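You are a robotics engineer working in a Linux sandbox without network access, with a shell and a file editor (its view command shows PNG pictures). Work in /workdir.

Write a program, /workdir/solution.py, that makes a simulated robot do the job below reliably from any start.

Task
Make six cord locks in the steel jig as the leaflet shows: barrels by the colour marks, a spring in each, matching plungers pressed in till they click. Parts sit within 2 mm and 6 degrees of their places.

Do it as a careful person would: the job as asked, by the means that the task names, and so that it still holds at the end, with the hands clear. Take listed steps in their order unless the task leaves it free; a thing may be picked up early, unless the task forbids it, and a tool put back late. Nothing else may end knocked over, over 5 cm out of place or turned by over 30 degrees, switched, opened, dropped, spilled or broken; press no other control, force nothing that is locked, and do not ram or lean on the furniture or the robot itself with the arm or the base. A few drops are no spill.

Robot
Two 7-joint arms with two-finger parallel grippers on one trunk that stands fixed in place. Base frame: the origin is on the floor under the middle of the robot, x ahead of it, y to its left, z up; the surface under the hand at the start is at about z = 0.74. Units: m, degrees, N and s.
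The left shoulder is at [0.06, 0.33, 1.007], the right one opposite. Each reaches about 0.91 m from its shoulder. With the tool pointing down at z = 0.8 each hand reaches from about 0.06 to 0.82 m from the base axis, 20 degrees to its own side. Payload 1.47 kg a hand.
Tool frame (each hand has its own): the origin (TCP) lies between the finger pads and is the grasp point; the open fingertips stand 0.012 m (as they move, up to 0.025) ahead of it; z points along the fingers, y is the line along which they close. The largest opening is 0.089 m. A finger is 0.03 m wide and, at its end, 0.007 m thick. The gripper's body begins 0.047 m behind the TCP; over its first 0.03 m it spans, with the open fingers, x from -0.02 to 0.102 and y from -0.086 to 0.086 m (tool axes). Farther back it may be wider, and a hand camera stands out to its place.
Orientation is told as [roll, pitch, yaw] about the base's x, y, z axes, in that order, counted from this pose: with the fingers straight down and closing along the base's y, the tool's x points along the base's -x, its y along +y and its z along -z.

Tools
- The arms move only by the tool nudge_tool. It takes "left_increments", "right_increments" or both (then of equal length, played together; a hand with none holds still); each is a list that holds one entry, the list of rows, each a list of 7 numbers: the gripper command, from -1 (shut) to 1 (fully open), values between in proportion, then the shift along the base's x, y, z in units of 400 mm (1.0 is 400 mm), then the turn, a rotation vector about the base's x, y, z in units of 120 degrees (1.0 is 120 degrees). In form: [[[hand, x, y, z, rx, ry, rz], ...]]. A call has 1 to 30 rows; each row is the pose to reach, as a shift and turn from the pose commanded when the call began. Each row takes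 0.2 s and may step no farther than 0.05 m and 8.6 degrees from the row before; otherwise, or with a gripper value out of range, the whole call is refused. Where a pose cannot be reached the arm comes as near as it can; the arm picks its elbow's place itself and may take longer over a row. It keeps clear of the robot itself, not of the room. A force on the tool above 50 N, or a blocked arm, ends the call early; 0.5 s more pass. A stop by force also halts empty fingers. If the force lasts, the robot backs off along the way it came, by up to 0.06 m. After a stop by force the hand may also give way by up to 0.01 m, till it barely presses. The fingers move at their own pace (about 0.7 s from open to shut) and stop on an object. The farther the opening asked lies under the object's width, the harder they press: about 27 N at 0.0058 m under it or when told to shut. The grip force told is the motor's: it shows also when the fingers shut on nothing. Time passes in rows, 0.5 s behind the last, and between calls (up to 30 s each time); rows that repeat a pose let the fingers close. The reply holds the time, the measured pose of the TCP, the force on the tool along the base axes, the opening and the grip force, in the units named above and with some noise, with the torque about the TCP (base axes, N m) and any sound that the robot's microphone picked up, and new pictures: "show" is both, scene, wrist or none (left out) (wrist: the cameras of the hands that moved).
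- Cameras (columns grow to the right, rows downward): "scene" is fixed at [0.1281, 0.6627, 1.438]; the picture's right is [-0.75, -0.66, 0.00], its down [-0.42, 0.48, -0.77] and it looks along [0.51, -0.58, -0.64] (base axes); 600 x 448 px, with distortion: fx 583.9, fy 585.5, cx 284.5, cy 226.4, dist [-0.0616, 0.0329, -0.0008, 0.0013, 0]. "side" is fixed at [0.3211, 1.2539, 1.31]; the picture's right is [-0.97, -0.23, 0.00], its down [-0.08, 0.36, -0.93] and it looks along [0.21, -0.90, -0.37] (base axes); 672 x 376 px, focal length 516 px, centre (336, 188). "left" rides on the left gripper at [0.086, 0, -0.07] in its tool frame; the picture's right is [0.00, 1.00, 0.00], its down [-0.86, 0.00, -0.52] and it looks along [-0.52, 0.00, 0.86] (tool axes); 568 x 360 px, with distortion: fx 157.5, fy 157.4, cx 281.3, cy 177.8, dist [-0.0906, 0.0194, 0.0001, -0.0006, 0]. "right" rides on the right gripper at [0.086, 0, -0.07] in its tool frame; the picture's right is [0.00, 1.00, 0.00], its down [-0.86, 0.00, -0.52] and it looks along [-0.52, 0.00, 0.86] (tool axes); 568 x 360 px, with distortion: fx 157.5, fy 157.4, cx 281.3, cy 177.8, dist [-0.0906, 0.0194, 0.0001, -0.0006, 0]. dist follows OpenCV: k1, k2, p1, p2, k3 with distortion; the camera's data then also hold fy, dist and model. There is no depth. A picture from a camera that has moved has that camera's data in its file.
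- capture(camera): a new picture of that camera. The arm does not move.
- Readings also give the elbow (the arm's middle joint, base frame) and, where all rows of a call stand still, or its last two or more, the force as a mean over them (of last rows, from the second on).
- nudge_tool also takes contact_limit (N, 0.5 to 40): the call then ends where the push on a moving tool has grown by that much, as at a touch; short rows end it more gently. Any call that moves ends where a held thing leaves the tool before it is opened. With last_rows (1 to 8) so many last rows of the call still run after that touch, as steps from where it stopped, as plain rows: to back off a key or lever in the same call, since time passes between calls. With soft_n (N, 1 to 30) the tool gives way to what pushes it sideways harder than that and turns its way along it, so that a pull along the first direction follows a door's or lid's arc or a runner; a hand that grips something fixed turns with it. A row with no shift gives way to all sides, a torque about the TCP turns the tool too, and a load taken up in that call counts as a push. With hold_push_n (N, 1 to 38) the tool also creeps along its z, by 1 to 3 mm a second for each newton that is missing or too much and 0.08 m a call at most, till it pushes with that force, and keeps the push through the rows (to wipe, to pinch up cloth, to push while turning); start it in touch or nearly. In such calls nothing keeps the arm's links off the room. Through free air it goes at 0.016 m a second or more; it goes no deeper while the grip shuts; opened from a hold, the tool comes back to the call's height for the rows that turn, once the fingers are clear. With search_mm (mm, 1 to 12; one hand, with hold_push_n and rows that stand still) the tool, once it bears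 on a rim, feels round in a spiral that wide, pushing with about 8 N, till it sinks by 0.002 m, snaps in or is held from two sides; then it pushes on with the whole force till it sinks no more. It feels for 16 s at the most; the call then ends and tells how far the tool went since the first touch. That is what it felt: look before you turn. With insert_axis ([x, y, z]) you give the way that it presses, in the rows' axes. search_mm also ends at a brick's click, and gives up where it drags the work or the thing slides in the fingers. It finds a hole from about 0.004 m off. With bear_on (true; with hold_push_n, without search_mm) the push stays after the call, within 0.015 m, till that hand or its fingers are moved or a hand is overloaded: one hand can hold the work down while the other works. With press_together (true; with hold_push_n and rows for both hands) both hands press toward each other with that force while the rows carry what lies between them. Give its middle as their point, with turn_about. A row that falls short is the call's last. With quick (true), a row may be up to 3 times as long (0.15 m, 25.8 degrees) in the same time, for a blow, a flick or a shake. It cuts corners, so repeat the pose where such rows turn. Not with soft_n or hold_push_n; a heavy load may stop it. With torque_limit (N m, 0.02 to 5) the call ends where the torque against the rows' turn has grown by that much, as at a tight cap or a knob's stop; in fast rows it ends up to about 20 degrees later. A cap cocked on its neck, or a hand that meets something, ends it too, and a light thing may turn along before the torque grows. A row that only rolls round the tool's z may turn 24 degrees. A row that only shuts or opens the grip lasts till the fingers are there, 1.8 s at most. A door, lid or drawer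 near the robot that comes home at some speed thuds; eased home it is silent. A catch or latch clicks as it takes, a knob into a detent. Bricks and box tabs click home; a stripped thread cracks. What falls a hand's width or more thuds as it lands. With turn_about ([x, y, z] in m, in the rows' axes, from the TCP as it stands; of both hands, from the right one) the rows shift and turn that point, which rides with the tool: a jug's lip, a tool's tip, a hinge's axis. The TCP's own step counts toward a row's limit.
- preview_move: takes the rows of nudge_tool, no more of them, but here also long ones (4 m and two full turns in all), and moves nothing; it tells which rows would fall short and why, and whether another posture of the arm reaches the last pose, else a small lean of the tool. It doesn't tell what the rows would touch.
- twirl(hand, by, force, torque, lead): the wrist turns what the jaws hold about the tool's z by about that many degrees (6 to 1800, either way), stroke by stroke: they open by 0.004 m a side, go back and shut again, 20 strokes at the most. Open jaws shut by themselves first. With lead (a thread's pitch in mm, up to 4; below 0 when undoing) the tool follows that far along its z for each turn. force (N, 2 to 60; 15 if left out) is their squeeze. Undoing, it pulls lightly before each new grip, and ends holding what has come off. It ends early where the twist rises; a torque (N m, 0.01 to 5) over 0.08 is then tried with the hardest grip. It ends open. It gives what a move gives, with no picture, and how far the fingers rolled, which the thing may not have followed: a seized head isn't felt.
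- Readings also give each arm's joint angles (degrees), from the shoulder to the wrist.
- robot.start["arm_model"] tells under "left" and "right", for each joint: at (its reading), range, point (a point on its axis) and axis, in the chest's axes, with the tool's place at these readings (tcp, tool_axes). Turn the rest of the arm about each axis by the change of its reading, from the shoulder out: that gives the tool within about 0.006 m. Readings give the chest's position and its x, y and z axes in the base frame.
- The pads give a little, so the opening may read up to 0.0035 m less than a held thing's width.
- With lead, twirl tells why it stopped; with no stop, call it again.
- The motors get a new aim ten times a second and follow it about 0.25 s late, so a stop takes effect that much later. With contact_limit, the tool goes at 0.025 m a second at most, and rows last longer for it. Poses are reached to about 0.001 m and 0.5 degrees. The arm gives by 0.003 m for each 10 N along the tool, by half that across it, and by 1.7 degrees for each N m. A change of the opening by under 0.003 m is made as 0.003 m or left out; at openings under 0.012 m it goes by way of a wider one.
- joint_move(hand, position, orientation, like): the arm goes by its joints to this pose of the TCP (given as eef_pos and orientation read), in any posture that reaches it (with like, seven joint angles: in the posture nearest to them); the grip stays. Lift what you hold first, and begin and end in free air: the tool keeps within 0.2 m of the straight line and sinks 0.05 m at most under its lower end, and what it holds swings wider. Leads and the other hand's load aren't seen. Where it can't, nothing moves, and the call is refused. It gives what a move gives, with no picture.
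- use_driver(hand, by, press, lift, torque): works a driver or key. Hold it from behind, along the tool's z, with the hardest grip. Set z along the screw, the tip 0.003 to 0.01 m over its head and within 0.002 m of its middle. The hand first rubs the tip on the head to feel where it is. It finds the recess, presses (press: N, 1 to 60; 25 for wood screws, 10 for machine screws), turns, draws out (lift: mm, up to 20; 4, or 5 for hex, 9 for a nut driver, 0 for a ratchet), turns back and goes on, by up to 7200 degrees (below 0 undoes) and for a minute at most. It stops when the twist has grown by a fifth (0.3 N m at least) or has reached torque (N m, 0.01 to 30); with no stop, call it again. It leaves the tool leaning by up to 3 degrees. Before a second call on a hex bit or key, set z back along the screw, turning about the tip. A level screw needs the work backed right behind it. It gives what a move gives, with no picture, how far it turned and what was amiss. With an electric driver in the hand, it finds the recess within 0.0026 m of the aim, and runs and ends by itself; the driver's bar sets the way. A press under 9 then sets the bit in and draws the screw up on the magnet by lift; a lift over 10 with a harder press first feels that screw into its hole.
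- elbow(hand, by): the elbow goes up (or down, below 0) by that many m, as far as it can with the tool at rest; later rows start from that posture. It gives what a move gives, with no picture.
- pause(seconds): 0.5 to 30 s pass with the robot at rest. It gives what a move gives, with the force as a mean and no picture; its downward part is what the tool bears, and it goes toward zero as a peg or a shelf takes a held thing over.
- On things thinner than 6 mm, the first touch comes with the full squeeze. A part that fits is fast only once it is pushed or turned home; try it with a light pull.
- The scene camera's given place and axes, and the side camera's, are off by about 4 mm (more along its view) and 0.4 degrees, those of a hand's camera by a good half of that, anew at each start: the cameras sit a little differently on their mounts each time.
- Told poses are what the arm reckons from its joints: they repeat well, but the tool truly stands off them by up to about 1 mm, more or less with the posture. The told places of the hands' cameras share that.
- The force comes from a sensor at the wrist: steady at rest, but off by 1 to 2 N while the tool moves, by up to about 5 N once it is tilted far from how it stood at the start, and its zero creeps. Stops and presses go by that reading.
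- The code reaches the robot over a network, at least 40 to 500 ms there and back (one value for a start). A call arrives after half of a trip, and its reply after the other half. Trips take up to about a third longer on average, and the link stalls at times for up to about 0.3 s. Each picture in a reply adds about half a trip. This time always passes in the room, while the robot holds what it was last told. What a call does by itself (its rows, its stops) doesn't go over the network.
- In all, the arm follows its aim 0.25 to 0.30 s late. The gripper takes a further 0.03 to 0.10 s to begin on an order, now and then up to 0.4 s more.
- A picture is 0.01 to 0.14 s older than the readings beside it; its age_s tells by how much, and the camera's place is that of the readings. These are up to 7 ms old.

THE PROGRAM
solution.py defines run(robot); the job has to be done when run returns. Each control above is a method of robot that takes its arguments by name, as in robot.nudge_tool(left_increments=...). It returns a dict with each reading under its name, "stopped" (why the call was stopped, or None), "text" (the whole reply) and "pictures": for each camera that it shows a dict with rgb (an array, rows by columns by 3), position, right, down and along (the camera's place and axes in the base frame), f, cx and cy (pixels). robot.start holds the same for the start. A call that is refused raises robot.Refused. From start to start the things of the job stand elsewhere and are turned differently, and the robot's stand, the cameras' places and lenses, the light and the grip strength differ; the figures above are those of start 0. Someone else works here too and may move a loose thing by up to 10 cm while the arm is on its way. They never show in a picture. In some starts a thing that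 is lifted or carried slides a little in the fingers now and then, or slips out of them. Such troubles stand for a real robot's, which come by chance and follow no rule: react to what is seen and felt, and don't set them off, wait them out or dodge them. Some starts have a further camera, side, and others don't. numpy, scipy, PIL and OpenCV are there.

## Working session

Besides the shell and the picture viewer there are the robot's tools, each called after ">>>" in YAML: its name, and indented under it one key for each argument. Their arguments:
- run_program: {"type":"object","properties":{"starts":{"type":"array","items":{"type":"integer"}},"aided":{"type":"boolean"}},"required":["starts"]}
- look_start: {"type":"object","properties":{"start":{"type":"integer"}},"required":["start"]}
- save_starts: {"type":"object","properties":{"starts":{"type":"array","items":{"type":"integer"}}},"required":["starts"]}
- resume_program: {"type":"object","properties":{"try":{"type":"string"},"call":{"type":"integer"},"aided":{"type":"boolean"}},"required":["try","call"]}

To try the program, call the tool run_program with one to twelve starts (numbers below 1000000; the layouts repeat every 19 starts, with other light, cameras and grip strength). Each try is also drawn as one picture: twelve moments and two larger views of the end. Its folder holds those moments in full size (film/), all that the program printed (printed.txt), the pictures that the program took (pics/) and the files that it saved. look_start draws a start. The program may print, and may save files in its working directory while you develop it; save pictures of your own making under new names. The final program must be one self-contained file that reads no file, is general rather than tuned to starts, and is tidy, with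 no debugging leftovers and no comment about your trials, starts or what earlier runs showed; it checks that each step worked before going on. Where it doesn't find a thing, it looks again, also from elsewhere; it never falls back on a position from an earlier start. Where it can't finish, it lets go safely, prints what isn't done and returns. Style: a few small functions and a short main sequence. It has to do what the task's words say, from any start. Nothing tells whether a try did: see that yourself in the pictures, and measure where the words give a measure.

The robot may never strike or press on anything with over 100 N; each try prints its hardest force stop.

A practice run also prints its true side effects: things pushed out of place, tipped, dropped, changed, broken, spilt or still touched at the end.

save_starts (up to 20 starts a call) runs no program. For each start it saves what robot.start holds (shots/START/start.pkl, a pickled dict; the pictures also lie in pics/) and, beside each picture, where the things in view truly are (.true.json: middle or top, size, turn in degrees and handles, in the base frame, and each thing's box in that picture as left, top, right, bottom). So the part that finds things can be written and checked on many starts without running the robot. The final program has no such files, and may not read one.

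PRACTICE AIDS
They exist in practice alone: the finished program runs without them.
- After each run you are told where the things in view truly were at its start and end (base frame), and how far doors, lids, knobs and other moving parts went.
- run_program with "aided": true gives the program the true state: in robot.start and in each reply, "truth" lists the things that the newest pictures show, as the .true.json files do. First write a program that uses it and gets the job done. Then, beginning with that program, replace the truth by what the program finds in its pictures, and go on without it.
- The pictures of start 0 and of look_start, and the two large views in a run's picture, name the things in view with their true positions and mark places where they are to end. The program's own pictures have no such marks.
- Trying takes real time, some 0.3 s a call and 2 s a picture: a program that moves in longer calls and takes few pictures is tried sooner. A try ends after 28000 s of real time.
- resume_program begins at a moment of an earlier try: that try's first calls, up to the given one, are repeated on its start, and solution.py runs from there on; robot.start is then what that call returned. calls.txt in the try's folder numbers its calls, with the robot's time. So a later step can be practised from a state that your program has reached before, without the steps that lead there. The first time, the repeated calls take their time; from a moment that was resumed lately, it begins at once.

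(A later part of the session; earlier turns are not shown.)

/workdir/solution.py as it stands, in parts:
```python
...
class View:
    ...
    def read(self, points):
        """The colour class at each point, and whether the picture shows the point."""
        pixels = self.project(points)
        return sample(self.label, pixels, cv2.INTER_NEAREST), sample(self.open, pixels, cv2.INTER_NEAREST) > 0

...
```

View /workdir/tmp/a.png

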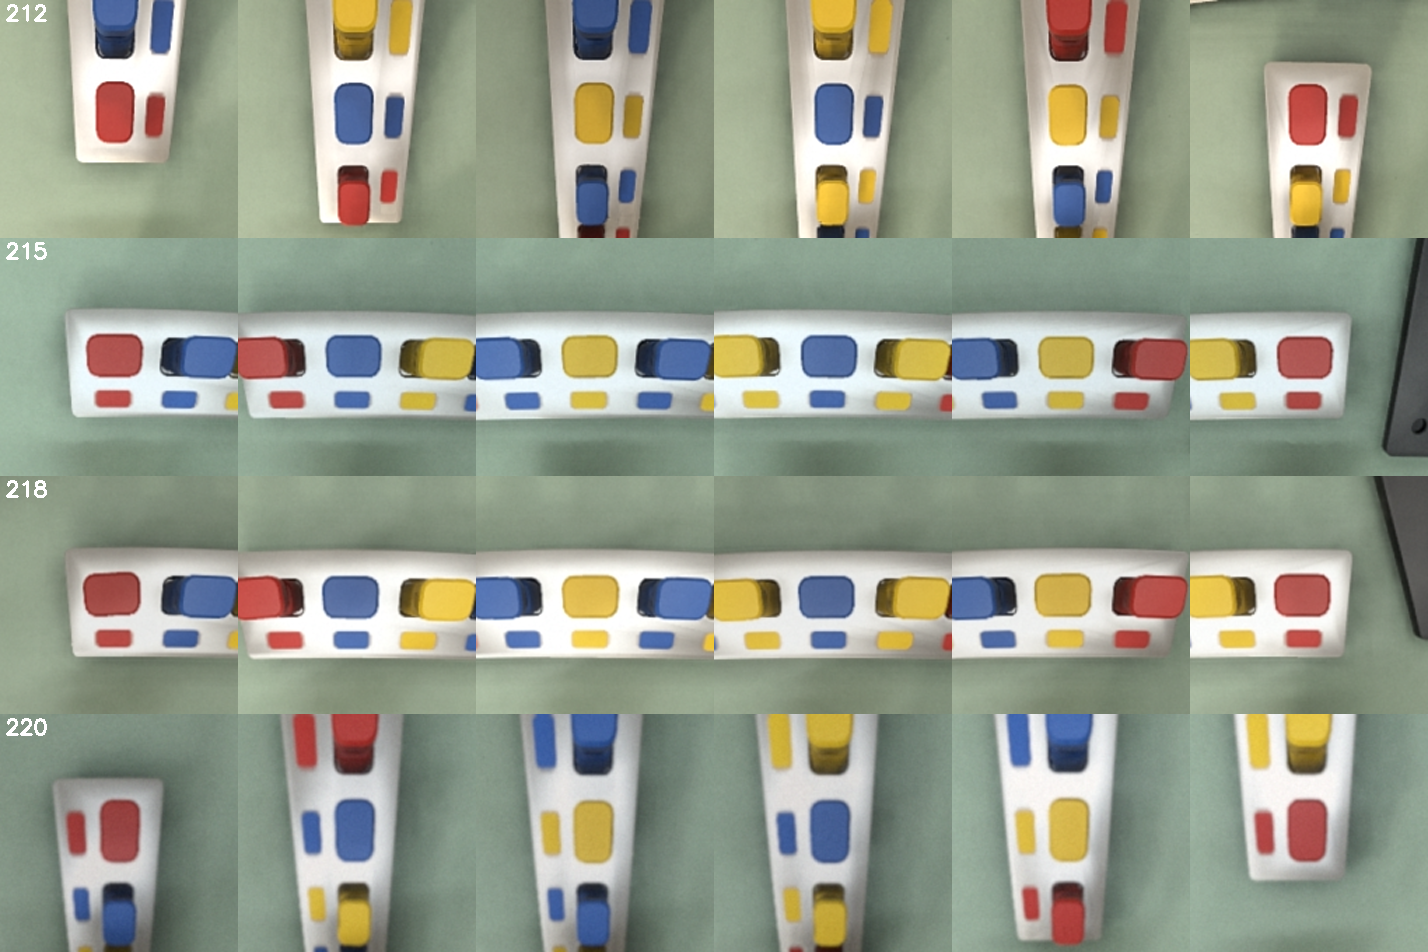

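```bash
cd /workdir; for f in runs/046*/log.txt; do grep -B9 -E "jammed in|short of its seat" $f | grep -vE "CHOOSE" | sed 's/\.0\b//g; s/, /,/g; s/   */ /g' | cut -c1-130 | sed "s|^|${f:14:3} |"; grep -E "GO FAILED" $f | grep -v "held thing" | sed 's/\.0\b//g; s/, /,/g; s/   */ /g' | cut -c1-330 | sed "s|^|${f:14:3} |"; done
```

```text
212 [733] go l [635.6,347.9,856,-95,-0] J [-22,29,24,99,-14,55,-88]
212 [734] in hand TRUE larg spring d=[-0.9,-0.2,-0.4] yaw=93 tilt=0 w 9.9
212 [734] inspect 4 -> 1 
212 [735] go l [628.4,262.1,828.2,-95,0] J [-16,31,26,102,-17,51,-77]
212 [736] in hand TRUE larg spring d=[0.1,0.4,-0.5] yaw=117 tilt=0 w 9.9
212 [737] go l [628.3,262.1,826.2,-95,-0] J [-15,31,26,102,-17,50,-76]
212 [737] line_up [0,0,0]
212 [738] lower f=4 short=0 [628.3,262.1,805.2,-95,-0] F [-0.4,0.2,1.8] w 9.9
212 [741] go l [635.2,347.7,842,-95,0] J [-22,30,24,100,-15,53,-87]
212 [742] Trouble: the spring has jammed in pocket 5
212 [58] GO FAILED left ([629.5,343.5,807.9,-26,2],[26.1,33.2,-31.4,104.7,24.1,46.8,-43.6]) -> [[629.5,343.5,856,-26,2],[412.8,279.6,856,-5,2],[412.8,279.6,856,-5,2]] at [520.7,311.1,856,-15,2] [0.2,1.9,164.7] [40.3,7.9,-38.6,129.7,8.3,42.6,-19.2] 87|right_grasp_force: 0.1|right_joint angles: [-23.1,-22.9,-0.4,140.6,-0.2,62.4,-23.4]
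212 [99] GO FAILED left ([562,385.6,807.2,5,-0],[25.9,23.4,-33.6,119.5,19.2,42.2,-14.6]) -> [[562,385.6,856,5,-0],[678.8,342.7,856,-95,0],[678.8,342.7,856,-95,0]] at [616.4,365.6,856.1,-41,-0] [0,-0.2,138.6] [20,26.1,-26.8,104.4,14.2,53,-54.5] 87|right_grasp_force: 0|right_joint angles: [-22,-22.9,-1.3,140.5,-0.9,62.4,-22.7]|right_e
212 [178] GO FAILED left ([615.3,537,811,26,20],[-0.8,26.9,-18.7,118.5,17.6,16.5,-6.4]) -> [[615.3,537,856,26,20],[436.8,230.5,856,35,10],[436.8,230.5,856,35,10]] at [436,230.1,855.4,35,10] [0.2,9.8,-145] [33.8,-8.9,-16.5,148.3,-17.8,35.4,66.4] 87|right_grasp_force: 0|right_joint angles: [-22.4,-23.1,-1,140.8,-0.6,62.2,-23.1]|right_
212 [245] GO FAILED left ([458,149.6,798.4,25,-0],[79.1,18.4,-54.1,134.3,24.8,37.6,31.7]) -> [[458,149.6,856,25,-0],[515,135,856,-135,0],[515,135,798.2,-135,0]] at [478.1,144.3,856.1,-30,-0] [-0.1,-0.1,149.9] [76.1,10.8,-53,128.6,12,45.6,-15] 87|right_grasp_force: 0.2|right_joint angles: [-23.1,-22.9,-0.5,140.6,-0.3,62.4,-23.2]|righ
212 [286] GO FAILED left ([527.1,103.3,796.5,9,60],[-68.5,-86.1,96.9,138.3,-54,-28.1,140.7]) -> [[527.1,103.3,856,9,60],[432.4,127.6,856,-45,-30],[432.4,127.6,803.2,-45,-30]] at [495.8,111.2,856.1,-9,30] [-0.2,30,171.2] [-86.2,-59,88.4,126,-94,-51.1,131.7] 0887|right_grasp_force: 0|right_joint angles: [-21.6,-23,-1.9,140.6,-0.9,62.4
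212 [369] GO FAILED left ([360.4,180.7,807.1,-45,0],[5.9,-8.3,21.5,155.9,5.8,31.8,-23]) -> [[360.4,180.7,856,-45,0],[503,357.5,856,-95,0],[503,357.5,856,-95,0]] at [413.7,247,856.3,-64,0] [0.1,0,116] [3,-10.3,10.2,148,2.8,42.3,-53] 7|right_grasp_force: 0|right_joint angles: [-22.8,-23,-0.8,140.7,-0.3,62.3,-23.4]|right_elbow: [-0.001
213 [41] GO FAILED left ([608.9,220.6,807.4,-58,0],[35.3,31.4,-26.9,105.9,18.8,47.1,-59.6]) -> [[608.9,220.6,856,-58,0],[498.8,113.5,856,-19,0],[498.8,113.5,856,-19,0]] at [498.9,113.2,855.5,-19,-0] [0.2,-0.2,161.1] [57,14.2,-32.1,121.3,10.5,47.3,-0.3] .0887|right_grasp_force: 0.1|right_joint angles: [-22.9,-22.9,-0.6,140.5,-0.3,62.
213 [82] GO FAILED left ([440.7,272,807.4,-16,0],[40.1,1,-31.3,146.1,0.6,32.8,-7.6]) -> [[440.7,272,856,-16,0],[457.2,127.6,856,-19,0],[457.2,127.6,856,-19,0]] at [456.3,127.2,855.9,-19,-0] [0.3,0,161] [46.9,4.8,-20.1,131.4,2.8,44.1,5.8] 0887|right_grasp_force: 0.1|right_joint angles: [-22.9,-22.9,-0.7,140.6,-0.3,62.5,-23.5]|right_e
213 [231] GO FAILED left ([684.7,553.1,807.9,-8,2],[-1.1,50.3,-28.1,74.9,25.9,59.2,-40.8]) -> [[684.7,553.1,856,-8,2],[607.6,164.2,856,-109,2],[607.6,164.2,856,-109,2]] at [638.1,320.4,856.2,-69,2] [0,2,111.3] [16.8,28,-19.2,99.9,13.5,53.4,-77] .0887|right_grasp_force: 0.1|right_joint angles: [-22.9,-23.1,-0.6,140.8,-0.3,62.1,-23.2]
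213 [272] GO FAILED left ([647.5,385.5,811,50,20],[23.7,30.2,-27.6,113.2,-4.3,26.5,54.3]) -> [[647.5,385.5,856,50,20],[543.1,147.5,856,-59,10],[543.1,147.5,856,-59,10]] at [598.2,273.6,856.2,-2,15] [0.1,15.3,178.5] [15.7,13.5,-9.5,125.3,2.2,26.2,3.4] 0.0887|right_grasp_force: 0.1|right_joint angles: [-22.8,-22.9,-0.6,140.5,-0.5,62.5
213 [362] GO FAILED left ([571.5,391.9,795.3,28,0],[-16.5,23,9.9,117.8,-5.7,39.6,25.4]) -> [[571.5,391.9,856,28,0],[400.3,79.7,856,-45,0],[400.3,79.7,795.7,-45,0]] at [415.8,107.3,855.9,-39,-0] [-0.3,0,141.5] [1.5,0.1,30.6,136.9,-0.4,43,-6.2] .0268|right_grasp_force: 0.1|right_joint angles: [-22.5,-23.1,-1.1,140.7,-0.4,62.2,-23.3]|r
213 [432] GO FAILED left ([403.7,83,807.8,45,2],[43.9,6.9,-7.4,138.4,-1.9,34.5,83]) -> [[403.7,83,856,45,2],[585.2,26.5,856,21,2],[585.2,26.5,856,21,2]] at [549.7,37.4,856.2,26,2] [0.2,1.6,-154.2] [39.4,25.3,-9.3,102.8,3.4,51.2,54.7] h: 0.0887|right_grasp_force: 0|right_joint angles: [-23,-22.9,-0.6,140.5,-0.2,62.5,-23.5]|right_elbo
214 [58] GO FAILED left ([392.2,188.6,807.3,-56,0],[26,-3.2,-3.1,150.8,-0.2,32.5,-33.2]) -> [[392.2,188.6,856,-56,0],[371.7,157.8,856,-6,0],[371.7,157.8,856,-6,0]] at [384.5,177.2,856.2,-37,0] [-0.1,0.2,142.7] [24.6,-11.3,0.6,149.1,0.1,41.9,-12.1] 88|right_grasp_force: 0|right_joint angles: [-22.6,-22.8,-0.8,140.5,-0.6,62.5,-23.3]|r
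214 [99] GO FAILED left ([429.7,273.4,807,21,-0],[31.3,-0.9,-22.6,148.3,-0.6,32.7,30.4]) -> [[429.7,273.4,856,21,-0],[598.2,220.9,856,-96,0],[598.2,220.9,856,-96,0]] at [598.3,221.3,856.5,-96,0] [0.1,0.1,84.3] [24.5,22.7,-14.5,106.9,7.2,51.4,-89.2] 888|right_grasp_force: 0.2|right_joint angles: [-22.9,-23.2,-0.7,140.8,-0.3,62.2,-23.
214 [140] GO FAILED left ([581.5,231.8,807.5,-90,-2],[35.5,26.5,-25.9,112.8,13,44.4,-87.3]) -> [[581.5,231.8,856,-90,-2],[579.9,46.9,856,84,-2],[579.9,46.9,856,84,-2]] at [581.6,210.1,855.9,-69,-2] [-0.2,-2.2,111] [42,23.4,-31.4,109.2,12.7,52.3,-64.3] 0888|right_grasp_force: 0|right_joint angles: [-23,-23.1,-0.5,140.8,-0.4,62.2,-23.
214 [317] GO FAILED left ([517.5,-57.1,809.9,-15,-0],[23.5,36.9,20.3,94.4,-15.4,51.6,34.8]) -> [[517.5,-57.1,856,-15,-0],[641.2,217,856,-96,0],[641.2,217,856,-96,0]] at [558.4,34.5,856.2,-42,-0] [0.1,-0.2,138.3] [9.8,29.8,24.7,98.3,-14.5,55.3,-1.7] 8|right_grasp_force: 0|right_joint angles: [-21.5,-22.9,-2,140.6,-0.8,62.4,-23]|right
214 [358] GO FAILED left ([517.6,-119,809.9,-15,-0],[48.4,43.3,-5.4,80.9,4.4,56.2,27.3]) -> [[517.6,-119,856,-15,-0],[623.8,44.9,856,84,0],[623.8,44.9,856,84,0]] at [602.8,12.5,856.2,64,-0] [0,-0.1,-115.7] [45.9,38.8,-21,83.3,15,60.7,86] 8|right_grasp_force: 0.1|right_joint angles: [-22.6,-23,-0.8,140.7,-0.5,62.3,-23]|right_elbow: [
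214 [439] GO FAILED right ([377.8,-201,802.7,15,-0],[-4,-5.9,26.9,154.3,4.9,31.4,3.5]) -> [[377.8,-201,856,15,-0],[536.4,54.4,856,84,0],[536.4,54.4,856,84,0]] at [488.8,-22.3,856.3,63,0] [0,0.4,-116.5] [4.3,21.6,33.9,112.5,-15.2,50,-17.3] h: 0|right_grasp_force: 23|right_joint angles: [4.3,21.6,33.9,112.5,-15.2,50,-17.3]|right_elbow
215 [165] GO FAILED left ([443.7,9.3,802.9,-45,-0],[46,19.6,-6.3,121,3.3,39.7,-7.2]) -> [[443.7,9.3,856,-45,-0],[524.7,186.2,856,-0,0],[524.7,186.2,856,-0,0]] at [467,59.3,856.7,-32,-0] [0,-0.1,148] [43,11.9,-9.7,121.8,2.7,46.7,-0.3] 89|right_grasp_force: 0|right_joint angles: [-23.1,-23,-0.5,140.6,-0.2,62.4,-23.5]|right_elbow: [-0.
215 [265] GO FAILED right ([578,-279,802.9,-0,-0],[-8.7,23.5,15,116,-8.9,41.8,11.9]) -> [[578,-279,856,-0,-0],[524.9,54.3,856,0,0],[524.9,54.3,856,0,0]] at [536.9,-20.6,855.6,-0,-0] [0,-0.2,179.6] [14.5,27.2,21.3,101.4,-11.7,53.8,41] : 0|right_grasp_force: 23.2|right_joint angles: [14.5,27.2,21.3,101.4,-11.7,53.8,41]|right_elbow: [0
215 [325] GO FAILED right ([551,-126.5,809.9,15,0],[-11,28.6,36.1,112.8,-22.9,45.6,23.5]) -> [[551,-126.5,856,15,0],[524.2,10.6,856,0,0],[524.2,10.6,856,0,0]] at [524,11,856.6,0,-0] [0.2,0,-179.6] [5.8,31.9,36.4,99.1,-22.3,56.5,50.2] th: 0|right_grasp_force: 22.7|right_joint angles: [5.8,31.9,36.4,99.1,-22.3,56.5,50.2]|right_elbow: 
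215 [489] GO FAILED left ([668.2,-152.7,820.1,-91,30],[27.1,65.7,12.1,47.7,18.5,52.8,-69.4]) -> [[668.2,-152.7,856,-91,30],[611.7,302.7,856,-90,10],[611.7,302.7,856,-90,10]] at [611.4,303.1,856,-90,10] [-0.1,9.9,89.6] [1.1,22.7,-1.8,106.4,13.6,51.8,-99.5] 889|right_grasp_force: 0|right_joint angles: [-23,-23,-0.7,140.7,-0.2,62.3,-23
215 [625] GO FAILED left ([480.9,96.6,798.5,-90,50],[-17,22.8,31.1,131.7,68.7,40.5,-138]) -> [[480.9,96.6,856,-90,50],[451.9,8.1,856,-45,-29],[451.9,8.1,805.3,-45,-29]] at [479.5,91.8,856.3,-88,45] [-0.7,45.4,91.4] [-15.8,10.4,32.3,134.4,65.4,41.8,-125.8] 0347|right_grasp_force: 0|right_joint angles: [-22.9,-23,-0.6,140.6,-0.4,62.4,
215 [700] GO FAILED left ([480.5,140,796.6,-90,60],[8.4,24.2,-7.4,130.4,78.8,65.3,-151.5]) -> [[480.5,140,856,-90,60],[410,110,856,-45,-19],[410,110,808,-45,-19]] at [460.2,131.4,855.5,-78,38] [-0.2,38,102.4] [18.8,0.2,-2.2,143.1,67,35.8,-117.2] 0347|right_grasp_force: 0.1|right_joint angles: [-22.7,-23.1,-0.8,140.7,-0.4,62.2,-23.3]
216 [95] GO FAILED left ([680.2,263.8,807.4,-54,-0],[21.9,41.6,-20.6,87,16.6,54.5,-57.5]) -> [[680.2,263.8,856,-54,-0],[547.4,231.1,856,-46,0],[547.4,231.1,856,-46,0]] at [580.4,239.5,855.8,-48,0] [-0.1,0.1,132.1] [33.5,20.2,-25.5,112.4,11.2,49.6,-45.8] 0888|right_grasp_force: 0|right_joint angles: [-22.2,-22.9,-1.2,140.6,-0.7,62.4,
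216 [171] GO FAILED left ([666.6,349.6,807.3,1,-0],[20.2,40.3,-27.7,91.6,21.6,53.8,-13.4]) -> [[666.6,349.6,856,1,-0],[662.2,191.5,856,-86,0],[662.2,191.5,856,-86,0]] at [665.8,325.2,856.9,-13,0] [-0.1,0,167.1] [22.1,35.3,-27.4,90.5,18,58.6,-23.3] .0888|right_grasp_force: 0.1|right_joint angles: [-22.8,-22.9,-0.6,140.6,-0.5,62.4,-23
216 [249] GO FAILED left ([632.1,308.1,795.4,-22,0],[12.4,32.3,-11.6,103,8.7,45.6,-25.2]) -> [[632.1,308.1,856,-22,0],[460,120,856,-45,0],[460,120,795.7,-45,0]] at [459.8,120.6,796.1,-45,0] [0.1,0.1,135.1] [28.3,13,-0.7,132.5,0.5,34.6,-17.7] 0888|right_grasp_force: 0.1|right_joint angles: [-22.8,-23,-0.9,140.6,-0.3,62.3,-23.5]|right
216 [290] GO FAILED left ([442.3,101.3,796.5,44,60],[16.1,33.7,42.4,126.4,-80.5,85.7,155.6]) -> [[442.3,101.3,856,44,60],[392.9,107.1,856,-45,-30],[392.9,107.1,803.7,-45,-30]] at [415.5,103.7,855.5,-4,12] [0.1,11.6,176.1] [5.2,-5.4,29.1,145.9,-6.5,29,36] .0888|right_grasp_force: 0|right_joint angles: [-22.8,-23.2,-0.8,140.9,-0.4,62.
216 [389] GO FAILED left ([548.4,-111.2,802.9,-45,0],[28.4,49.3,20.3,74.4,-17.8,59.4,6.6]) -> [[548.4,-111.2,856,-45,0],[544.8,109.7,856,44,0],[544.8,109.7,856,44,0]] at [546.4,-43.5,856.3,-18,0] [-0.1,0.1,162] [24.5,34.9,16.6,88.5,-11.2,58.2,26.2] 0.0271|right_grasp_force: 0|right_joint angles: [-23,-23.2,-0.6,140.8,-0.2,62.2,-23.7
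216 [468] GO FAILED left ([536.4,-156.4,802.9,-15,-0],[52.6,53.7,-11.6,64.6,10.2,62.7,25.7]) -> [[536.4,-156.4,856,-15,-0],[605.3,45.5,856,44,0],[605.3,45.5,856,44,0]] at [543.7,-134.5,856.7,-8,0] [0.3,-0.1,171.6] [51.6,47.5,-12.9,66.8,10.6,66.8,30.2] 0.0888|right_grasp_force: 0.1|right_joint angles: [-22.6,-22.8,-0.9,140.5,-0.4,62.
217 [630] go l [473.5,236,856,0,0] J [-11,1,24,136,-1,43,14]
217 [631] in hand TRUE blueplunger d=[-2.8,0.2,-1.9] yaw=-90 tilt=0 w 25.9
217 [631] inspect 1 -> 2 
217 [632] go l [560.1,236.3,833.1,-0,0] J [-9,18,20,118,-9,45,16]
217 [633] in hand TRUE blueplunger d=[-3.3,-0.1,-2] yaw=-90 tilt=0 w 25.9
217 [634] go l [560.1,236.4,831.1,0,-0] J [-8,19,20,118,-9,45,18]
217 [634] line_up [0,0,-0]
217 [635] lower f=4 short=12.4 [560.1,236.4,820.5,0,-0] F [-0.1,0.1,-0.1] stop w 25.9
217 [636] lower f=4 short=12.3 [560.1,236.4,820.4,0,-0] F [0,0.3,0.4] stop w 25.9
217 [636] Trouble: the plunger stops 9.3 mm short of its seat
217 [134] GO FAILED left ([777.3,344.8,811.6,-46,30],[-3.6,48.1,-3.6,78.9,41.6,41,-80.5]) -> [[777.3,344.8,856,-46,30],[488.5,148.9,856,0,10],[488.5,148.9,856,0,10]] at [574.5,207.5,856,-14,16] [-0.4,16.1,166.3] [39,12.4,-25.4,128.6,10.9,24.4,-8] 888|right_grasp_force: 0.2|right_joint angles: [-22.6,-22.9,-0.9,140.6,-0.5,62.4,-23.4]
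217 [257] GO FAILED left ([435.5,68.3,802.9,-30,-0],[16.3,13.9,18.4,130.4,-6.4,37,9.5]) -> [[435.5,68.3,856,-30,-0],[474.8,280.6,856,0,0],[474.8,280.6,856,0,0]] at [474.8,281,856.1,-0,0] [-0.1,0.1,179.7] [1.4,-0.3,5.4,137.3,-0.1,42.9,6.6] 8|right_grasp_force: 0|right_joint angles: [-22.8,-23,-0.9,140.7,-0.2,62.2,-23.7]|right_elbow: 
217 [322] GO FAILED left ([401.7,-58.7,802.9,-45,-0],[66.7,23.4,-18.9,116.7,11.3,41.6,-4.3]) -> [[401.7,-58.7,856,-45,-0],[475,236.3,856,0,0],[475,236.3,856,0,0]] at [434.3,71.5,856.3,-25,0] [-0.1,-0.1,154.9] [61.2,6.9,-26.9,129.2,4.2,44.8,6.5] 88|right_grasp_force: 0.1|right_joint angles: [-23,-23.1,-0.6,140.8,-0.2,62.2,-23.5]|righ
217 [401] GO FAILED left ([461.7,-107.3,802.9,-45,-0],[56.5,35.3,-10.9,96.4,8.3,49.3,-2.7]) -> [[461.7,-107.3,856,-45,-0],[474.8,147.9,856,0,0],[474.8,147.9,856,0,0]] at [469,38.3,856.1,-19,0] [0.1,0.2,160.5] [54.9,14.9,-20.4,118.8,7,47.2,10.9] 0888|right_grasp_force: 0|right_joint angles: [-22.5,-22.9,-1.1,140.5,-0.3,62.5,-23.4]|ri
217 [442] GO FAILED left ([475.4,337.5,798.6,89,50],[28.7,21.7,-8.7,127.7,-49.5,63.2,145.7]) -> [[475.4,337.5,856,89,50],[374.8,145.2,856,-45,-30],[374.8,145.2,800.1,-45,-30]] at [468.6,324.8,856.6,81,45] [0.3,44.8,-99.2] [28.8,6.8,-7.9,135.2,-50.8,61.3,136.5] .0888|right_grasp_force: 0.1|right_joint angles: [-21.2,-22.9,-2.2,140.6,
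217 [483] GO FAILED left ([482.1,374.5,798.6,90,50],[27.7,21.4,-12.9,129.2,-52.9,59.8,144.8]) -> [[482.1,374.5,856,90,50],[381.1,160,856,-0,-30],[381.1,160,800.1,-0,-30]] at [465.9,340,856,76,38] [0,37.5,-104.4] [26.8,0.7,-11.9,140.8,-50.5,51.8,127.5] 888|right_grasp_force: 0.1|right_joint angles: [-23.1,-23.2,-0.6,140.9,-0.2,62.1,-
218 [733] go l [652.6,239.2,856,-20,10] J [-13,27,24,106,-13,40,-3]
218 [734] in hand TRUE blueplunger d=[0.1,-1.2,0.7] yaw=-104 tilt=10 w 26.4
218 [734] inspect 1 -> 2 
218 [735] go l [723.4,213.9,836.2,-20,20] J [-9,38,21,96,-17,30,-1]
218 [736] in hand TRUE blueplunger d=[0.4,-1.2,0.8] yaw=-104 tilt=0 w 26.4
218 [737] go l [723.4,213.9,834.2,-19,20] J [-9,38,21,96,-16,29,-1]
218 [737] line_up [0,0,0]
218 [738] lower f=4 short=8.1 [723.4,213.9,819.3,-19,20] F [-0.8,0.5,1.2] stop w 26.4
218 [739] lower f=4 short=7.2 [723.4,213.9,818.4,-19,20] F [-0.5,0.6,0.4] stop w 26.4
218 [739] Trouble: the plunger stops 4.2 mm short of its seat
218 [202] GO FAILED left ([513.4,42.2,802.9,-30,-0],[6.8,28.4,27.7,111.6,-18.5,44.5,15.1]) -> [[513.4,42.2,856,-30,-0],[640.9,243.5,856,-20,0],[640.9,243.5,856,-20,0]] at [641.1,243.5,856,-20,0] [0.2,0.2,160] [-10.7,30.8,22.9,96.5,-13.7,55.3,-2.8] 887|right_grasp_force: 0|right_joint angles: [-22.6,-22.9,-1,140.6,-0.5,62.3,-23.1]|ri
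218 [262] GO FAILED left ([650,-134.5,813.5,-30,20],[43,53.5,-6.3,69.3,2.4,37.7,8.3]) -> [[650,-134.5,856,-30,20],[638.9,197.2,856,-20,10],[638.9,197.2,856,-20,10]] at [643.8,49,856.1,-24,14] [0.4,14.3,155.7] [32.3,31.5,-7.8,97.4,6.6,37.1,-3] 887|right_grasp_force: 0.1|right_joint angles: [-22.8,-22.9,-0.7,140.6,-0.5,62.4,-23.2]|rig
218 [303] GO FAILED left ([583.8,-161.3,806.8,-45,40],[41.6,43.9,3,100.9,8.4,-4.8,-10.6]) -> [[583.8,-161.3,856,-45,40],[639.6,196.8,856,-20,10],[639.6,196.8,856,-20,10]] at [617.4,53.3,856,-30,22] [-0.1,22.3,150.3] [31.8,24.3,-5.5,112.6,8.7,21.1,-10] 0887|right_grasp_force: 0|right_joint angles: [-22.7,-23.2,-0.8,140.9,-0.4,62.1,-2
218 [363] GO FAILED left ([644.1,383.9,798.6,90,50],[49.7,58.2,-51.2,94.8,-9.3,53,108.2]) -> [[644.1,383.9,856,90,50],[454.7,5.3,856,-45,-30],[454.7,5.3,800.1,-45,-30]] at [558.9,213.3,855.9,29,14] [0.3,14,-150.7] [50.2,13.1,-34.9,126.9,-4.4,32.3,49.4] 887|right_grasp_force: 0.1|right_joint angles: [-22.7,-23.1,-0.9,140.8,-0.3,62.1,
218 [421] GO FAILED left ([443.2,22.9,802.9,-45,0],[9.6,20.9,29.8,122.6,-15.9,40.5,5.1]) -> [[443.2,22.9,856,-45,0],[611.7,159.6,856,-20,0],[611.7,159.6,856,-20,0]] at [583.8,136.4,856.4,-24,0] [0.3,0.3,156.1] [0.8,25,21.8,104.9,-11.1,52,3.7] 0.0183|right_grasp_force: 0|right_joint angles: [-24.2,-23.1,0.5,140.8,0.2,62.1,-23.9]|righ
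218 [462] GO FAILED left ([504.5,110.5,796.7,-75,60],[32.2,23.8,-24.7,134.4,101.6,61.6,-150.3]) -> [[504.5,110.5,856,-75,60],[413,67,856,-45,-20],[413,67,800.4,-45,-20]] at [441.4,80.2,856.1,-55,5] [-0.5,5.1,125.4] [51.2,3.9,-18.4,133.9,4.3,37.6,-25] 884|right_grasp_force: 0|right_joint angles: [-22.3,-23.1,-1.3,140.7,-0.4,62.2,-23.
218 [929] GO FAILED right ([441.3,-1.8,796.6,103,60],[-19.3,64,41.6,97,-144.8,-41.5,53.1]) -> [[441.3,-1.8,856,103,60],[450.3,30.3,856,45,-19],[450.3,30.3,808.1,45,-19]] at [448.6,26.4,855.3,51,-10] [0,-10.2,-128.8] [49.4,72.8,-35.8,27.1,-149,-94.5,162.7] reach,approached as far as the arm can: row 8 (row 8: joint 6 at its end (1 is
220 [58] GO FAILED left ([447.2,268.5,807.2,44,0],[110.6,-9.3,-102.9,144.4,-16.2,34.3,64.9]) -> [[447.2,268.5,856,44,0],[355.8,108.3,856,-8,0],[355.8,108.3,856,-8,0]] at [424.3,228.3,856.1,31,0] [-0.2,0.3,-149] [80.9,-17.1,-65.3,144.4,-22.7,45.2,64] 0.0889|right_grasp_force: 0.1|right_joint angles: [-22.8,-22.9,-0.8,140.6,-0.3,62.4,
220 [117] GO FAILED left ([699.5,302,807.1,-70,0],[2.2,43,0.3,81.8,0,55,-67.4]) -> [[699.5,302,856,-70,0],[539.3,170.3,856,-97,0],[539.3,170.3,856,-97,0]] at [619.4,235.6,856.1,-83,-0] [0.1,0,96.6] [5.5,25.4,4.6,102.1,-2.4,52.8,-72.2] .0889|right_grasp_force: 0.1|right_joint angles: [-22.8,-22.9,-0.8,140.6,-0.4,62.3,-23.4]|right_elb
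220 [209] GO FAILED left ([485.2,292.8,798.1,-63,-0],[41.6,11,-36,137.5,11.3,34,-66.5]) -> [[485.2,292.8,856,-63,-0],[519.9,220,856,0,0],[519.9,220,798.4,0,0]] at [505.6,248.7,856.5,-25,-0] [0.1,-0.1,154.9] [45.8,7.2,-35.9,129.6,6.1,44.9,-19.3] .0889|right_grasp_force: 0|right_joint angles: [-21.4,-23,-2.1,140.6,-0.7,62.3,-23.2]|rig
220 [251] GO FAILED left ([507.8,283.5,799.1,-131,60],[123.4,-74.7,-114.1,88,-16.3,91.8,-117.7]) -> [[507.8,283.5,856,-131,60],[456.3,260,856,0,-30],[456.3,260,803.7,0,-30]] at [481.8,272,856,-65,15] [0.3,15.1,114.7] [86.6,-18.9,-84.3,142.2,-9.3,33.5,-56.3] .0889|right_grasp_force: 0.1|right_joint angles: [-22.6,-23,-0.9,140.7,-0.4,
220 [293] GO FAILED left ([552,297.7,799.1,-126,60],[126.5,-79,-112.7,77.6,-17.5,93.7,-115]) -> [[552,297.7,856,-126,60],[536.2,220,856,0,-30],[536.2,220,803.3,0,-30]] at [549.4,285.6,856.2,-106,46] [-0.1,45.5,74.2] [110,-61.5,-106.1,106.9,-15.9,66.2,-98] 0889|right_grasp_force: 0.1|right_joint angles: [-21.6,-22.8,-1.9,140.4,-0.7,6
220 [371] GO FAILED left ([353.3,21.6,802.9,-45,-0],[46.9,8.1,-0.5,137.7,0.5,34.4,0.8]) -> [[353.3,21.6,856,-45,-0],[626.4,158.9,856,-97,0],[626.4,158.9,856,-97,0]] at [627,159.4,856.2,-97,0] [0,0.1,83] [22.3,29.8,-6.7,95.3,4.2,55.1,-82.9] 0.0889|right_grasp_force: 0.2|right_joint angles: [-22.9,-23.1,-0.6,140.9,-0.4,62.1,-23.2]|rig
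224 [676] go l [417.5,243.9,856,-117,0] J [56,-13,-44,147,-12,43,-94]
224 [677] in hand TRUE larg spring d=[-0.2,0.7,-0.1] yaw=115 tilt=180 w 10
224 [677] inspect 5 -> 1 
224 [678] go l [379.8,166.8,828.1,-116,-0] J [61,-8,-35,150,-8,37,-83]
224 [679] in hand TRUE larg spring d=[0,0.8,-0.4] yaw=116 tilt=180 w 10
224 [680] go l [380,166.8,826.1,-116,0] J [61,-8,-35,150,-8,36,-84]
224 [680] line_up [0.2,-0.1,-0]
224 [681] lower f=4 short=0 [380,166.8,805.1,-116,0] F [-0.4,-0.1,1.4] stop w 10
224 [684] go l [417.6,244.1,842,-116,0] J [54,-10,-42,148,-10,40,-95]
224 [685] Trouble: the spring has jammed in pocket 6
224 [100] GO FAILED left ([330,339.6,809.4,-11,-10],[35.6,-17.7,-38.8,159.3,-18.3,46.2,2.6]) -> [[330,339.6,856,-11,-10],[400.8,119.4,856,-6,-10],[400.8,119.4,856,-6,-10]] at [353.1,265.8,855.4,-9,-10] [0.1,-10.1,170.8] [43.1,-17.4,-31.3,150.7,-9.9,54.9,11.1] .0888|right_grasp_force: 0.1|right_joint angles: [-22.4,-23,-1.2,140.7,-0.
224 [196] GO FAILED left ([539.1,356.1,795.2,-67,-0],[18.4,18.6,-21.6,126,11.4,37.1,-78.5]) -> [[539.1,356.1,856,-67,-0],[560.1,220,856,0,0],[560.1,220,795.9,0,0]] at [551.5,274.4,855.4,-27,-0] [-0.3,-0.3,152.9] [28.9,14.1,-23.2,120.2,7,47.2,-25.5] 0888|right_grasp_force: 0.1|right_joint angles: [-23.1,-23,-0.4,140.7,-0.4,62.2,-23.4
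224 [357] GO FAILED left ([394.5,0.6,802.9,-45,0],[9.8,18,34.9,128,-16.5,38.1,11.5]) -> [[394.5,0.6,856,-45,0],[574.7,165.8,856,-116,0],[574.7,165.8,856,-116,0]] at [476,75.6,856,-77,1] [0.1,0.5,102.7] [-4,14.3,36.5,122.1,-11,46.7,-38] 0.0189|right_grasp_force: 0.1|right_joint angles: [-23.9,-23,0.2,140.6,0,62.4,-23.6]|right_elbow: 
224 [457] GO FAILED right ([517.7,-183.2,809.9,15,-0],[-14.2,18.6,32.5,125.2,-15,40,13.5]) -> [[517.7,-183.2,856,15,-0],[380.8,69.6,856,64,0],[380.8,69.6,856,64,0]] at [500.3,-152,856.1,21,0] [0.2,0.2,-159] [-13.6,11.6,36.7,125,-10,45.8,8.5] h: 0|right_grasp_force: 22.3|right_joint angles: [-13.6,11.6,36.7,125,-10,45.8,8.5]|right_el
224 [496] GO FAILED left ([406.6,25,796.7,15,60],[59.5,20.5,3.5,136.3,-88.5,59.1,152.7]) -> [[406.6,25,856,15,60],[412.9,7.1,856,-45,-20],[412.9,7.1,800.4,-45,-20]] at [406.3,22.6,856.5,9,52] [0.5,52,-170.8] [54.7,5.1,2.4,141.5,-84.8,46.3,136.4] .0888|right_grasp_force: 0.1|right_joint angles: [-22.1,-23.1,-1.4,140.8,-0.6,62.2,-23.2
224 [603] GO FAILED left ([374,-25.6,796.7,-120,60],[-29.5,47.7,58.9,128.7,34.3,37.2,-127.8]) -> [[374,-25.6,856,-120,60],[418.6,20,856,-0,-20],[418.6,20,800,-0,-20]] at [381.9,-17,855.3,-99,46] [-0.2,46.1,80.7] [-42.3,24.9,80,141.4,52.7,21.7,-114.7] 189|right_grasp_force: 0|right_joint angles: [-22.7,-22.9,-0.9,140.5,-0.2,62.4,-23.
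224 [755] GO FAILED left ([388.4,8.4,803.5,-135,-30],[-83,-64.4,114.4,88.4,-150,-59.4,78.8]) -> [[388.4,8.4,856,-135,-30],[446.9,26.9,856,45,60],[446.9,26.9,799.4,45,60]] at [433.9,23.2,855,5,40] [0,40,-174.9] [-66.1,-88.5,77.7,122.2,-94.9,-59.6,175.4] 0.0272|right_grasp_force: 0|right_joint angles: [-23,-23,-0.6,140.6,-0.2,62.4,-23
225 [185] GO FAILED right ([600.6,-90.1,802.9,-0,0],[5.7,36.4,21.6,97.1,-16.6,49.8,34.4]) -> [[600.6,-90.1,856,-0,0],[604,-52.9,856,30,0],[604,-52.9,856,30,0]] at [602.6,-68.5,855.7,18,-0] [-0.1,-0.1,-161.9] [5.1,34.6,25.9,91.4,-16.8,58,17.8] h: 0|right_grasp_force: 21.3|right_joint angles: [5.1,34.6,25.9,91.4,-16.8,58,17.8]|right_e
225 [245] GO FAILED right ([546,-224.3,802.9,15,0],[-4.2,20,16.7,121.5,-8.2,39.8,3]) -> [[546,-224.3,856,15,0],[582,-14.8,856,30,0],[582,-14.8,856,30,0]] at [564.7,-119.7,855.6,22,0] [0.1,0.1,-157.6] [4.1,22.7,20.5,107.9,-10.1,50.9,7.2] : 0|right_grasp_force: 20.9|right_joint angles: [4.1,22.7,20.5,107.9,-10.1,50.9,7.2]|right_elbow:
225 [305] GO FAILED right ([648,-303.6,802.9,-0,0],[-6.7,34.1,10.8,98.5,-8.1,48.1,7.8]) -> [[648,-303.6,856,-0,0],[560.3,23,856,30,0],[560.3,23,856,30,0]] at [589.3,-86.3,856.4,20,0] [0.1,0.3,-160.3] [7.2,29.5,20.8,97.9,-12.5,54.6,13.1] : 0|right_grasp_force: 21.4|right_joint angles: [7.2,29.5,20.8,97.9,-12.5,54.6,13.1]|right_elbow:
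225 [367] GO FAILED left ([581,-45.9,796.7,-75,60],[-30.8,73.8,61.7,116.2,-23.4,-5.1,-60.4]) -> [[581,-45.9,856,-75,60],[453,7,856,-45,-20],[453,7,800.5,-45,-20]] at [548.7,-32.7,856.3,-67,40] [0.2,40.1,112.9] [-20.5,36.8,54.1,124.1,-10.3,2.7,-37.5] 84|right_grasp_force: 0|right_joint angles: [-22,-23.2,-1.5,141,-0.6,61.9,-22.9]|rig
225 [453] GO FAILED left ([401.2,75.6,802.9,-30,0],[17.7,8.6,18.9,137.7,-5.1,34.2,10.6]) -> [[401.2,75.6,856,-30,0],[515.9,99.2,856,30,0],[515.9,99.2,856,30,0]] at [452.9,86.4,855.7,-3,-0] [0.2,-0.2,176.6] [15.8,7.7,16.1,127.8,-2.6,44.8,30.2] 84|right_grasp_force: 0.1|right_joint angles: [-22.9,-23,-0.8,140.7,-0.2,62.3,-23.3]|right_
225 [495] GO FAILED left ([438.1,88.5,796.7,-165,60],[31.4,53.4,-20.9,79.4,39.5,108.7,-163.9]) -> [[438.1,88.5,856,-165,60],[413.1,66.9,856,-45,-20],[413.1,66.9,800.8,-45,-20]] at [426,77.8,856.4,-107,22] [-0.4,21.5,72.6] [57.6,3.8,-30.9,134.8,34.8,43.4,-106.5] 884|right_grasp_force: 0.1|right_joint angles: [-22.9,-22.9,-0.5,140.6,-
226 [148] GO FAILED right ([604.8,-76.9,802.9,-0,0],[6.6,38.3,22.4,94,-17.9,51.4,36.1]) -> [[604.8,-76.9,856,-0,0],[576.5,-79.2,856,123,0],[576.5,-79.2,856,123,0]] at [601.7,-77.1,855.7,14,0] [0,0.3,-166.4] [3.9,33.4,26.1,93.4,-16.9,56.8,21.8] dth: 0|right_grasp_force: 22|right_joint angles: [3.9,33.4,26.1,93.4,-16.9,56.8,21.8]|righ
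226 [206] GO FAILED left ([449.8,-81.1,802.9,-45,0],[52.9,30.1,-7.3,104.6,5.3,45.6,-2]) -> [[449.8,-81.1,856,-45,0],[518.3,88.4,856,-57,0],[518.3,88.4,856,-57,0]] at [490.3,20.1,856.4,-52,0] [0,0.3,128.1] [43.9,18.8,-8.7,112.2,3.8,49,-18.8] 0.0887|right_grasp_force: 0.1|right_joint angles: [-22.4,-23,-1,140.7,-0.5,62.2,-23.2]|right_
226 [268] GO FAILED right ([567,-251,809.9,15,0],[-13.1,22.4,22.8,117.7,-12.2,42.2,2.5]) -> [[567,-251,856,15,0],[650.4,-31.2,856,124,0],[650.4,-31.2,856,124,0]] at [608.8,-141,856.6,69,-0] [0.2,-0.2,-110.9] [-7.6,31.5,31.9,98.1,-19.8,56,-37.4] th: 0|right_grasp_force: 22.4|right_joint angles: [-7.6,31.5,31.9,98.1,-19.8,56,-37.4]|ri
226 [386] GO FAILED left ([401.4,-19.6,802.9,-45,0],[12.9,21.1,33.5,123.5,-18,39.8,13.6]) -> [[401.4,-19.6,856,-45,0],[627.9,161.4,856,-56,0],[627.9,161.4,856,-56,0]] at [514.6,70.5,856.1,-51,0] [-0.1,0,129.5] [1,20.3,30.9,113.4,-13.6,49.7,-11.3] .0187|right_grasp_force: 0.1|right_joint angles: [-22.8,-22.9,-0.8,140.6,-0.2,62.3,-23.
226 [472] GO FAILED right ([586,-168.9,810.8,-30,60],[14.7,55.1,33.5,109,71.6,-77.6,-30.5]) -> [[586,-168.9,856,-30,60],[412.9,-7.1,856,45,-20],[412.9,-7.1,800.4,45,-20]] at [495.6,-84,856.3,9,18] [0.3,18.3,-170.9] [-10.4,43.8,67,105.8,114.2,-56.9,-104.6] |right_grasp_force: 22.6|right_joint angles: [-10.4,43.8,67,105.8,114.2,-56.9,
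226 [513] GO FAILED right ([556.6,-75.4,796.5,46,60],[-42.2,73.1,67.4,140.4,9.7,-44.8,-80.5]) -> [[556.6,-75.4,856,46,60],[400,-2.2,856,90,-20],[400,-2.2,800.4,90,-20]] at [513.6,-55.4,856.1,58,38] [0,37.8,-122.1] [-33.4,22,66.4,138.4,40.7,-1.1,-73.6] : 0|right_grasp_force: 22.2|right_joint angles: [-33.4,22,66.4,138.4,40.7,-1.1,-73
227 [41] GO FAILED left ([587.6,444.1,809.6,14,10],[18.4,24,-30.8,120.8,22.4,30.3,-14]) -> [[587.6,444.1,856,14,10],[665.7,335.6,856,-56,10],[665.7,335.6,856,-56,10]] at [651.3,355.1,856.3,-44,10] [0,10.1,136] [9.4,26.5,-15.9,103.2,20.5,46.2,-62.1] 889|right_grasp_force: 0|right_joint angles: [-21.7,-23.1,-1.9,140.8,-0.6,62.1,-23.1]
227 [116] GO FAILED left ([502.2,465.7,807.3,64,0],[9.8,14.6,-26.8,129.6,10.5,37.8,38.9]) -> [[502.2,465.7,856,64,0],[412,363,856,-17,0],[412,363,856,-17,0]] at [449.4,405.3,856.4,17,0] [-0.1,-0.1,-163.2] [13.2,-4.3,-24.1,141.2,-2.7,42.8,7.9] 889|right_grasp_force: 0.1|right_joint angles: [-22.8,-22.8,-0.8,140.5,-0.3,62.5,-23.7]|rig
227 [266] GO FAILED left ([551.8,59.6,809.9,-15,0],[39.2,29,-11.5,105.7,7.3,46.2,9]) -> [[551.8,59.6,856,-15,0],[596.8,217,856,74,0],[596.8,217,856,74,0]] at [555.5,71.7,856.2,-8,-0] [0.1,-0.2,172.1] [39.1,24.3,-13.1,104.3,7,52.2,14.8] .0889|right_grasp_force: 0|right_joint angles: [-22.9,-22.8,-0.6,140.5,-0.3,62.5,-23.5]|right_elbo
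227 [451] GO FAILED left ([714.7,153.4,795.7,-79,0],[2.9,54.7,20.3,66.1,-18.6,62.3,-55.1]) -> [[714.7,153.4,856,-79,0],[420,90.4,856,-90,0],[420,90.4,795.8,-90,0]] at [419.5,90.2,795.5,-90,0] [-0.1,0,90.3] [0.8,12.1,32.3,136.4,-11.7,33.8,-47.4] 187|right_grasp_force: 0.1|right_joint angles: [-22.7,-22.9,-0.9,140.6,-0.3,62.4,-23.2]|r
227 [495] GO FAILED right ([471.2,-22.4,798.5,116,50],[22.4,30.5,-3.8,113.6,60.9,63.4,-139.5]) -> [[471.2,-22.4,856,116,50],[452.1,-47.9,856,45,-29],[452.1,-47.9,805.1,45,-29]] at [463.6,-33.2,855.8,87,18] [0.2,17.8,-93.1] [40.5,9.2,-7.9,128.7,28.1,34.5,-76.4] : 0|right_grasp_force: 22.4|right_joint angles: [40.5,9.2,-7.9,128.7,28.1
227 [536] GO FAILED right ([816.2,33.6,796.6,27,60],[23,71.9,4.4,64.4,-1.7,-16.1,-3.4]) -> [[816.2,33.6,856,27,60],[430.5,30.5,856,45,-19],[430.5,30.5,808,45,-19]] at [513,31.1,856.4,41,-2] [0.2,-2,-138.9] [33,29,6.8,96.2,-4.2,57.1,0.2] dth: 0|right_grasp_force: 23.1|right_joint angles: [33,29,6.8,96.2,-4.2,57.1,0.2]|right_elbow: [0
```

```bash
cd /workdir && cat build.sh && ./build.sh final && wc -l solution.py && python3 -c "import ast;ast.parse(open('solution.py').read())" && grep -n -i -E "debug|truth|pickle|open\(|imwrite|start [0-9]|trial|earlier" solution.py
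```

```text
#!/bin/bash
cd /workdir
if [ "$1" = final ]; then cat src/[a-y]_*.py > solution.py; else cat src/[a-z]_*.py > solution.py; fi
python3 -m py_compile solution.py && wc -l solution.py
1496 solution.py
1496 solution.py
371:        def misfit(trial):
372:            now = moved(pose, trial)
1126:            trial = aim_for(CAMERA, point, aim[3] + swing, tilt)
1127:            trial = arm.unwound(raised(trial, height - trial[2]))
1128:            overhead = arm.load is not None and lookup(relief.roomy, trial) > TABLE + MM
1129:            if arm.strain(trial) < np.inf and relief.crowding(trial, arm.opening) < np.inf:
1130:                ways.append(Way(abs(swing) + 70 * overhead + 100 * apart(trial, arm.aim), arm, trial, 0))
```

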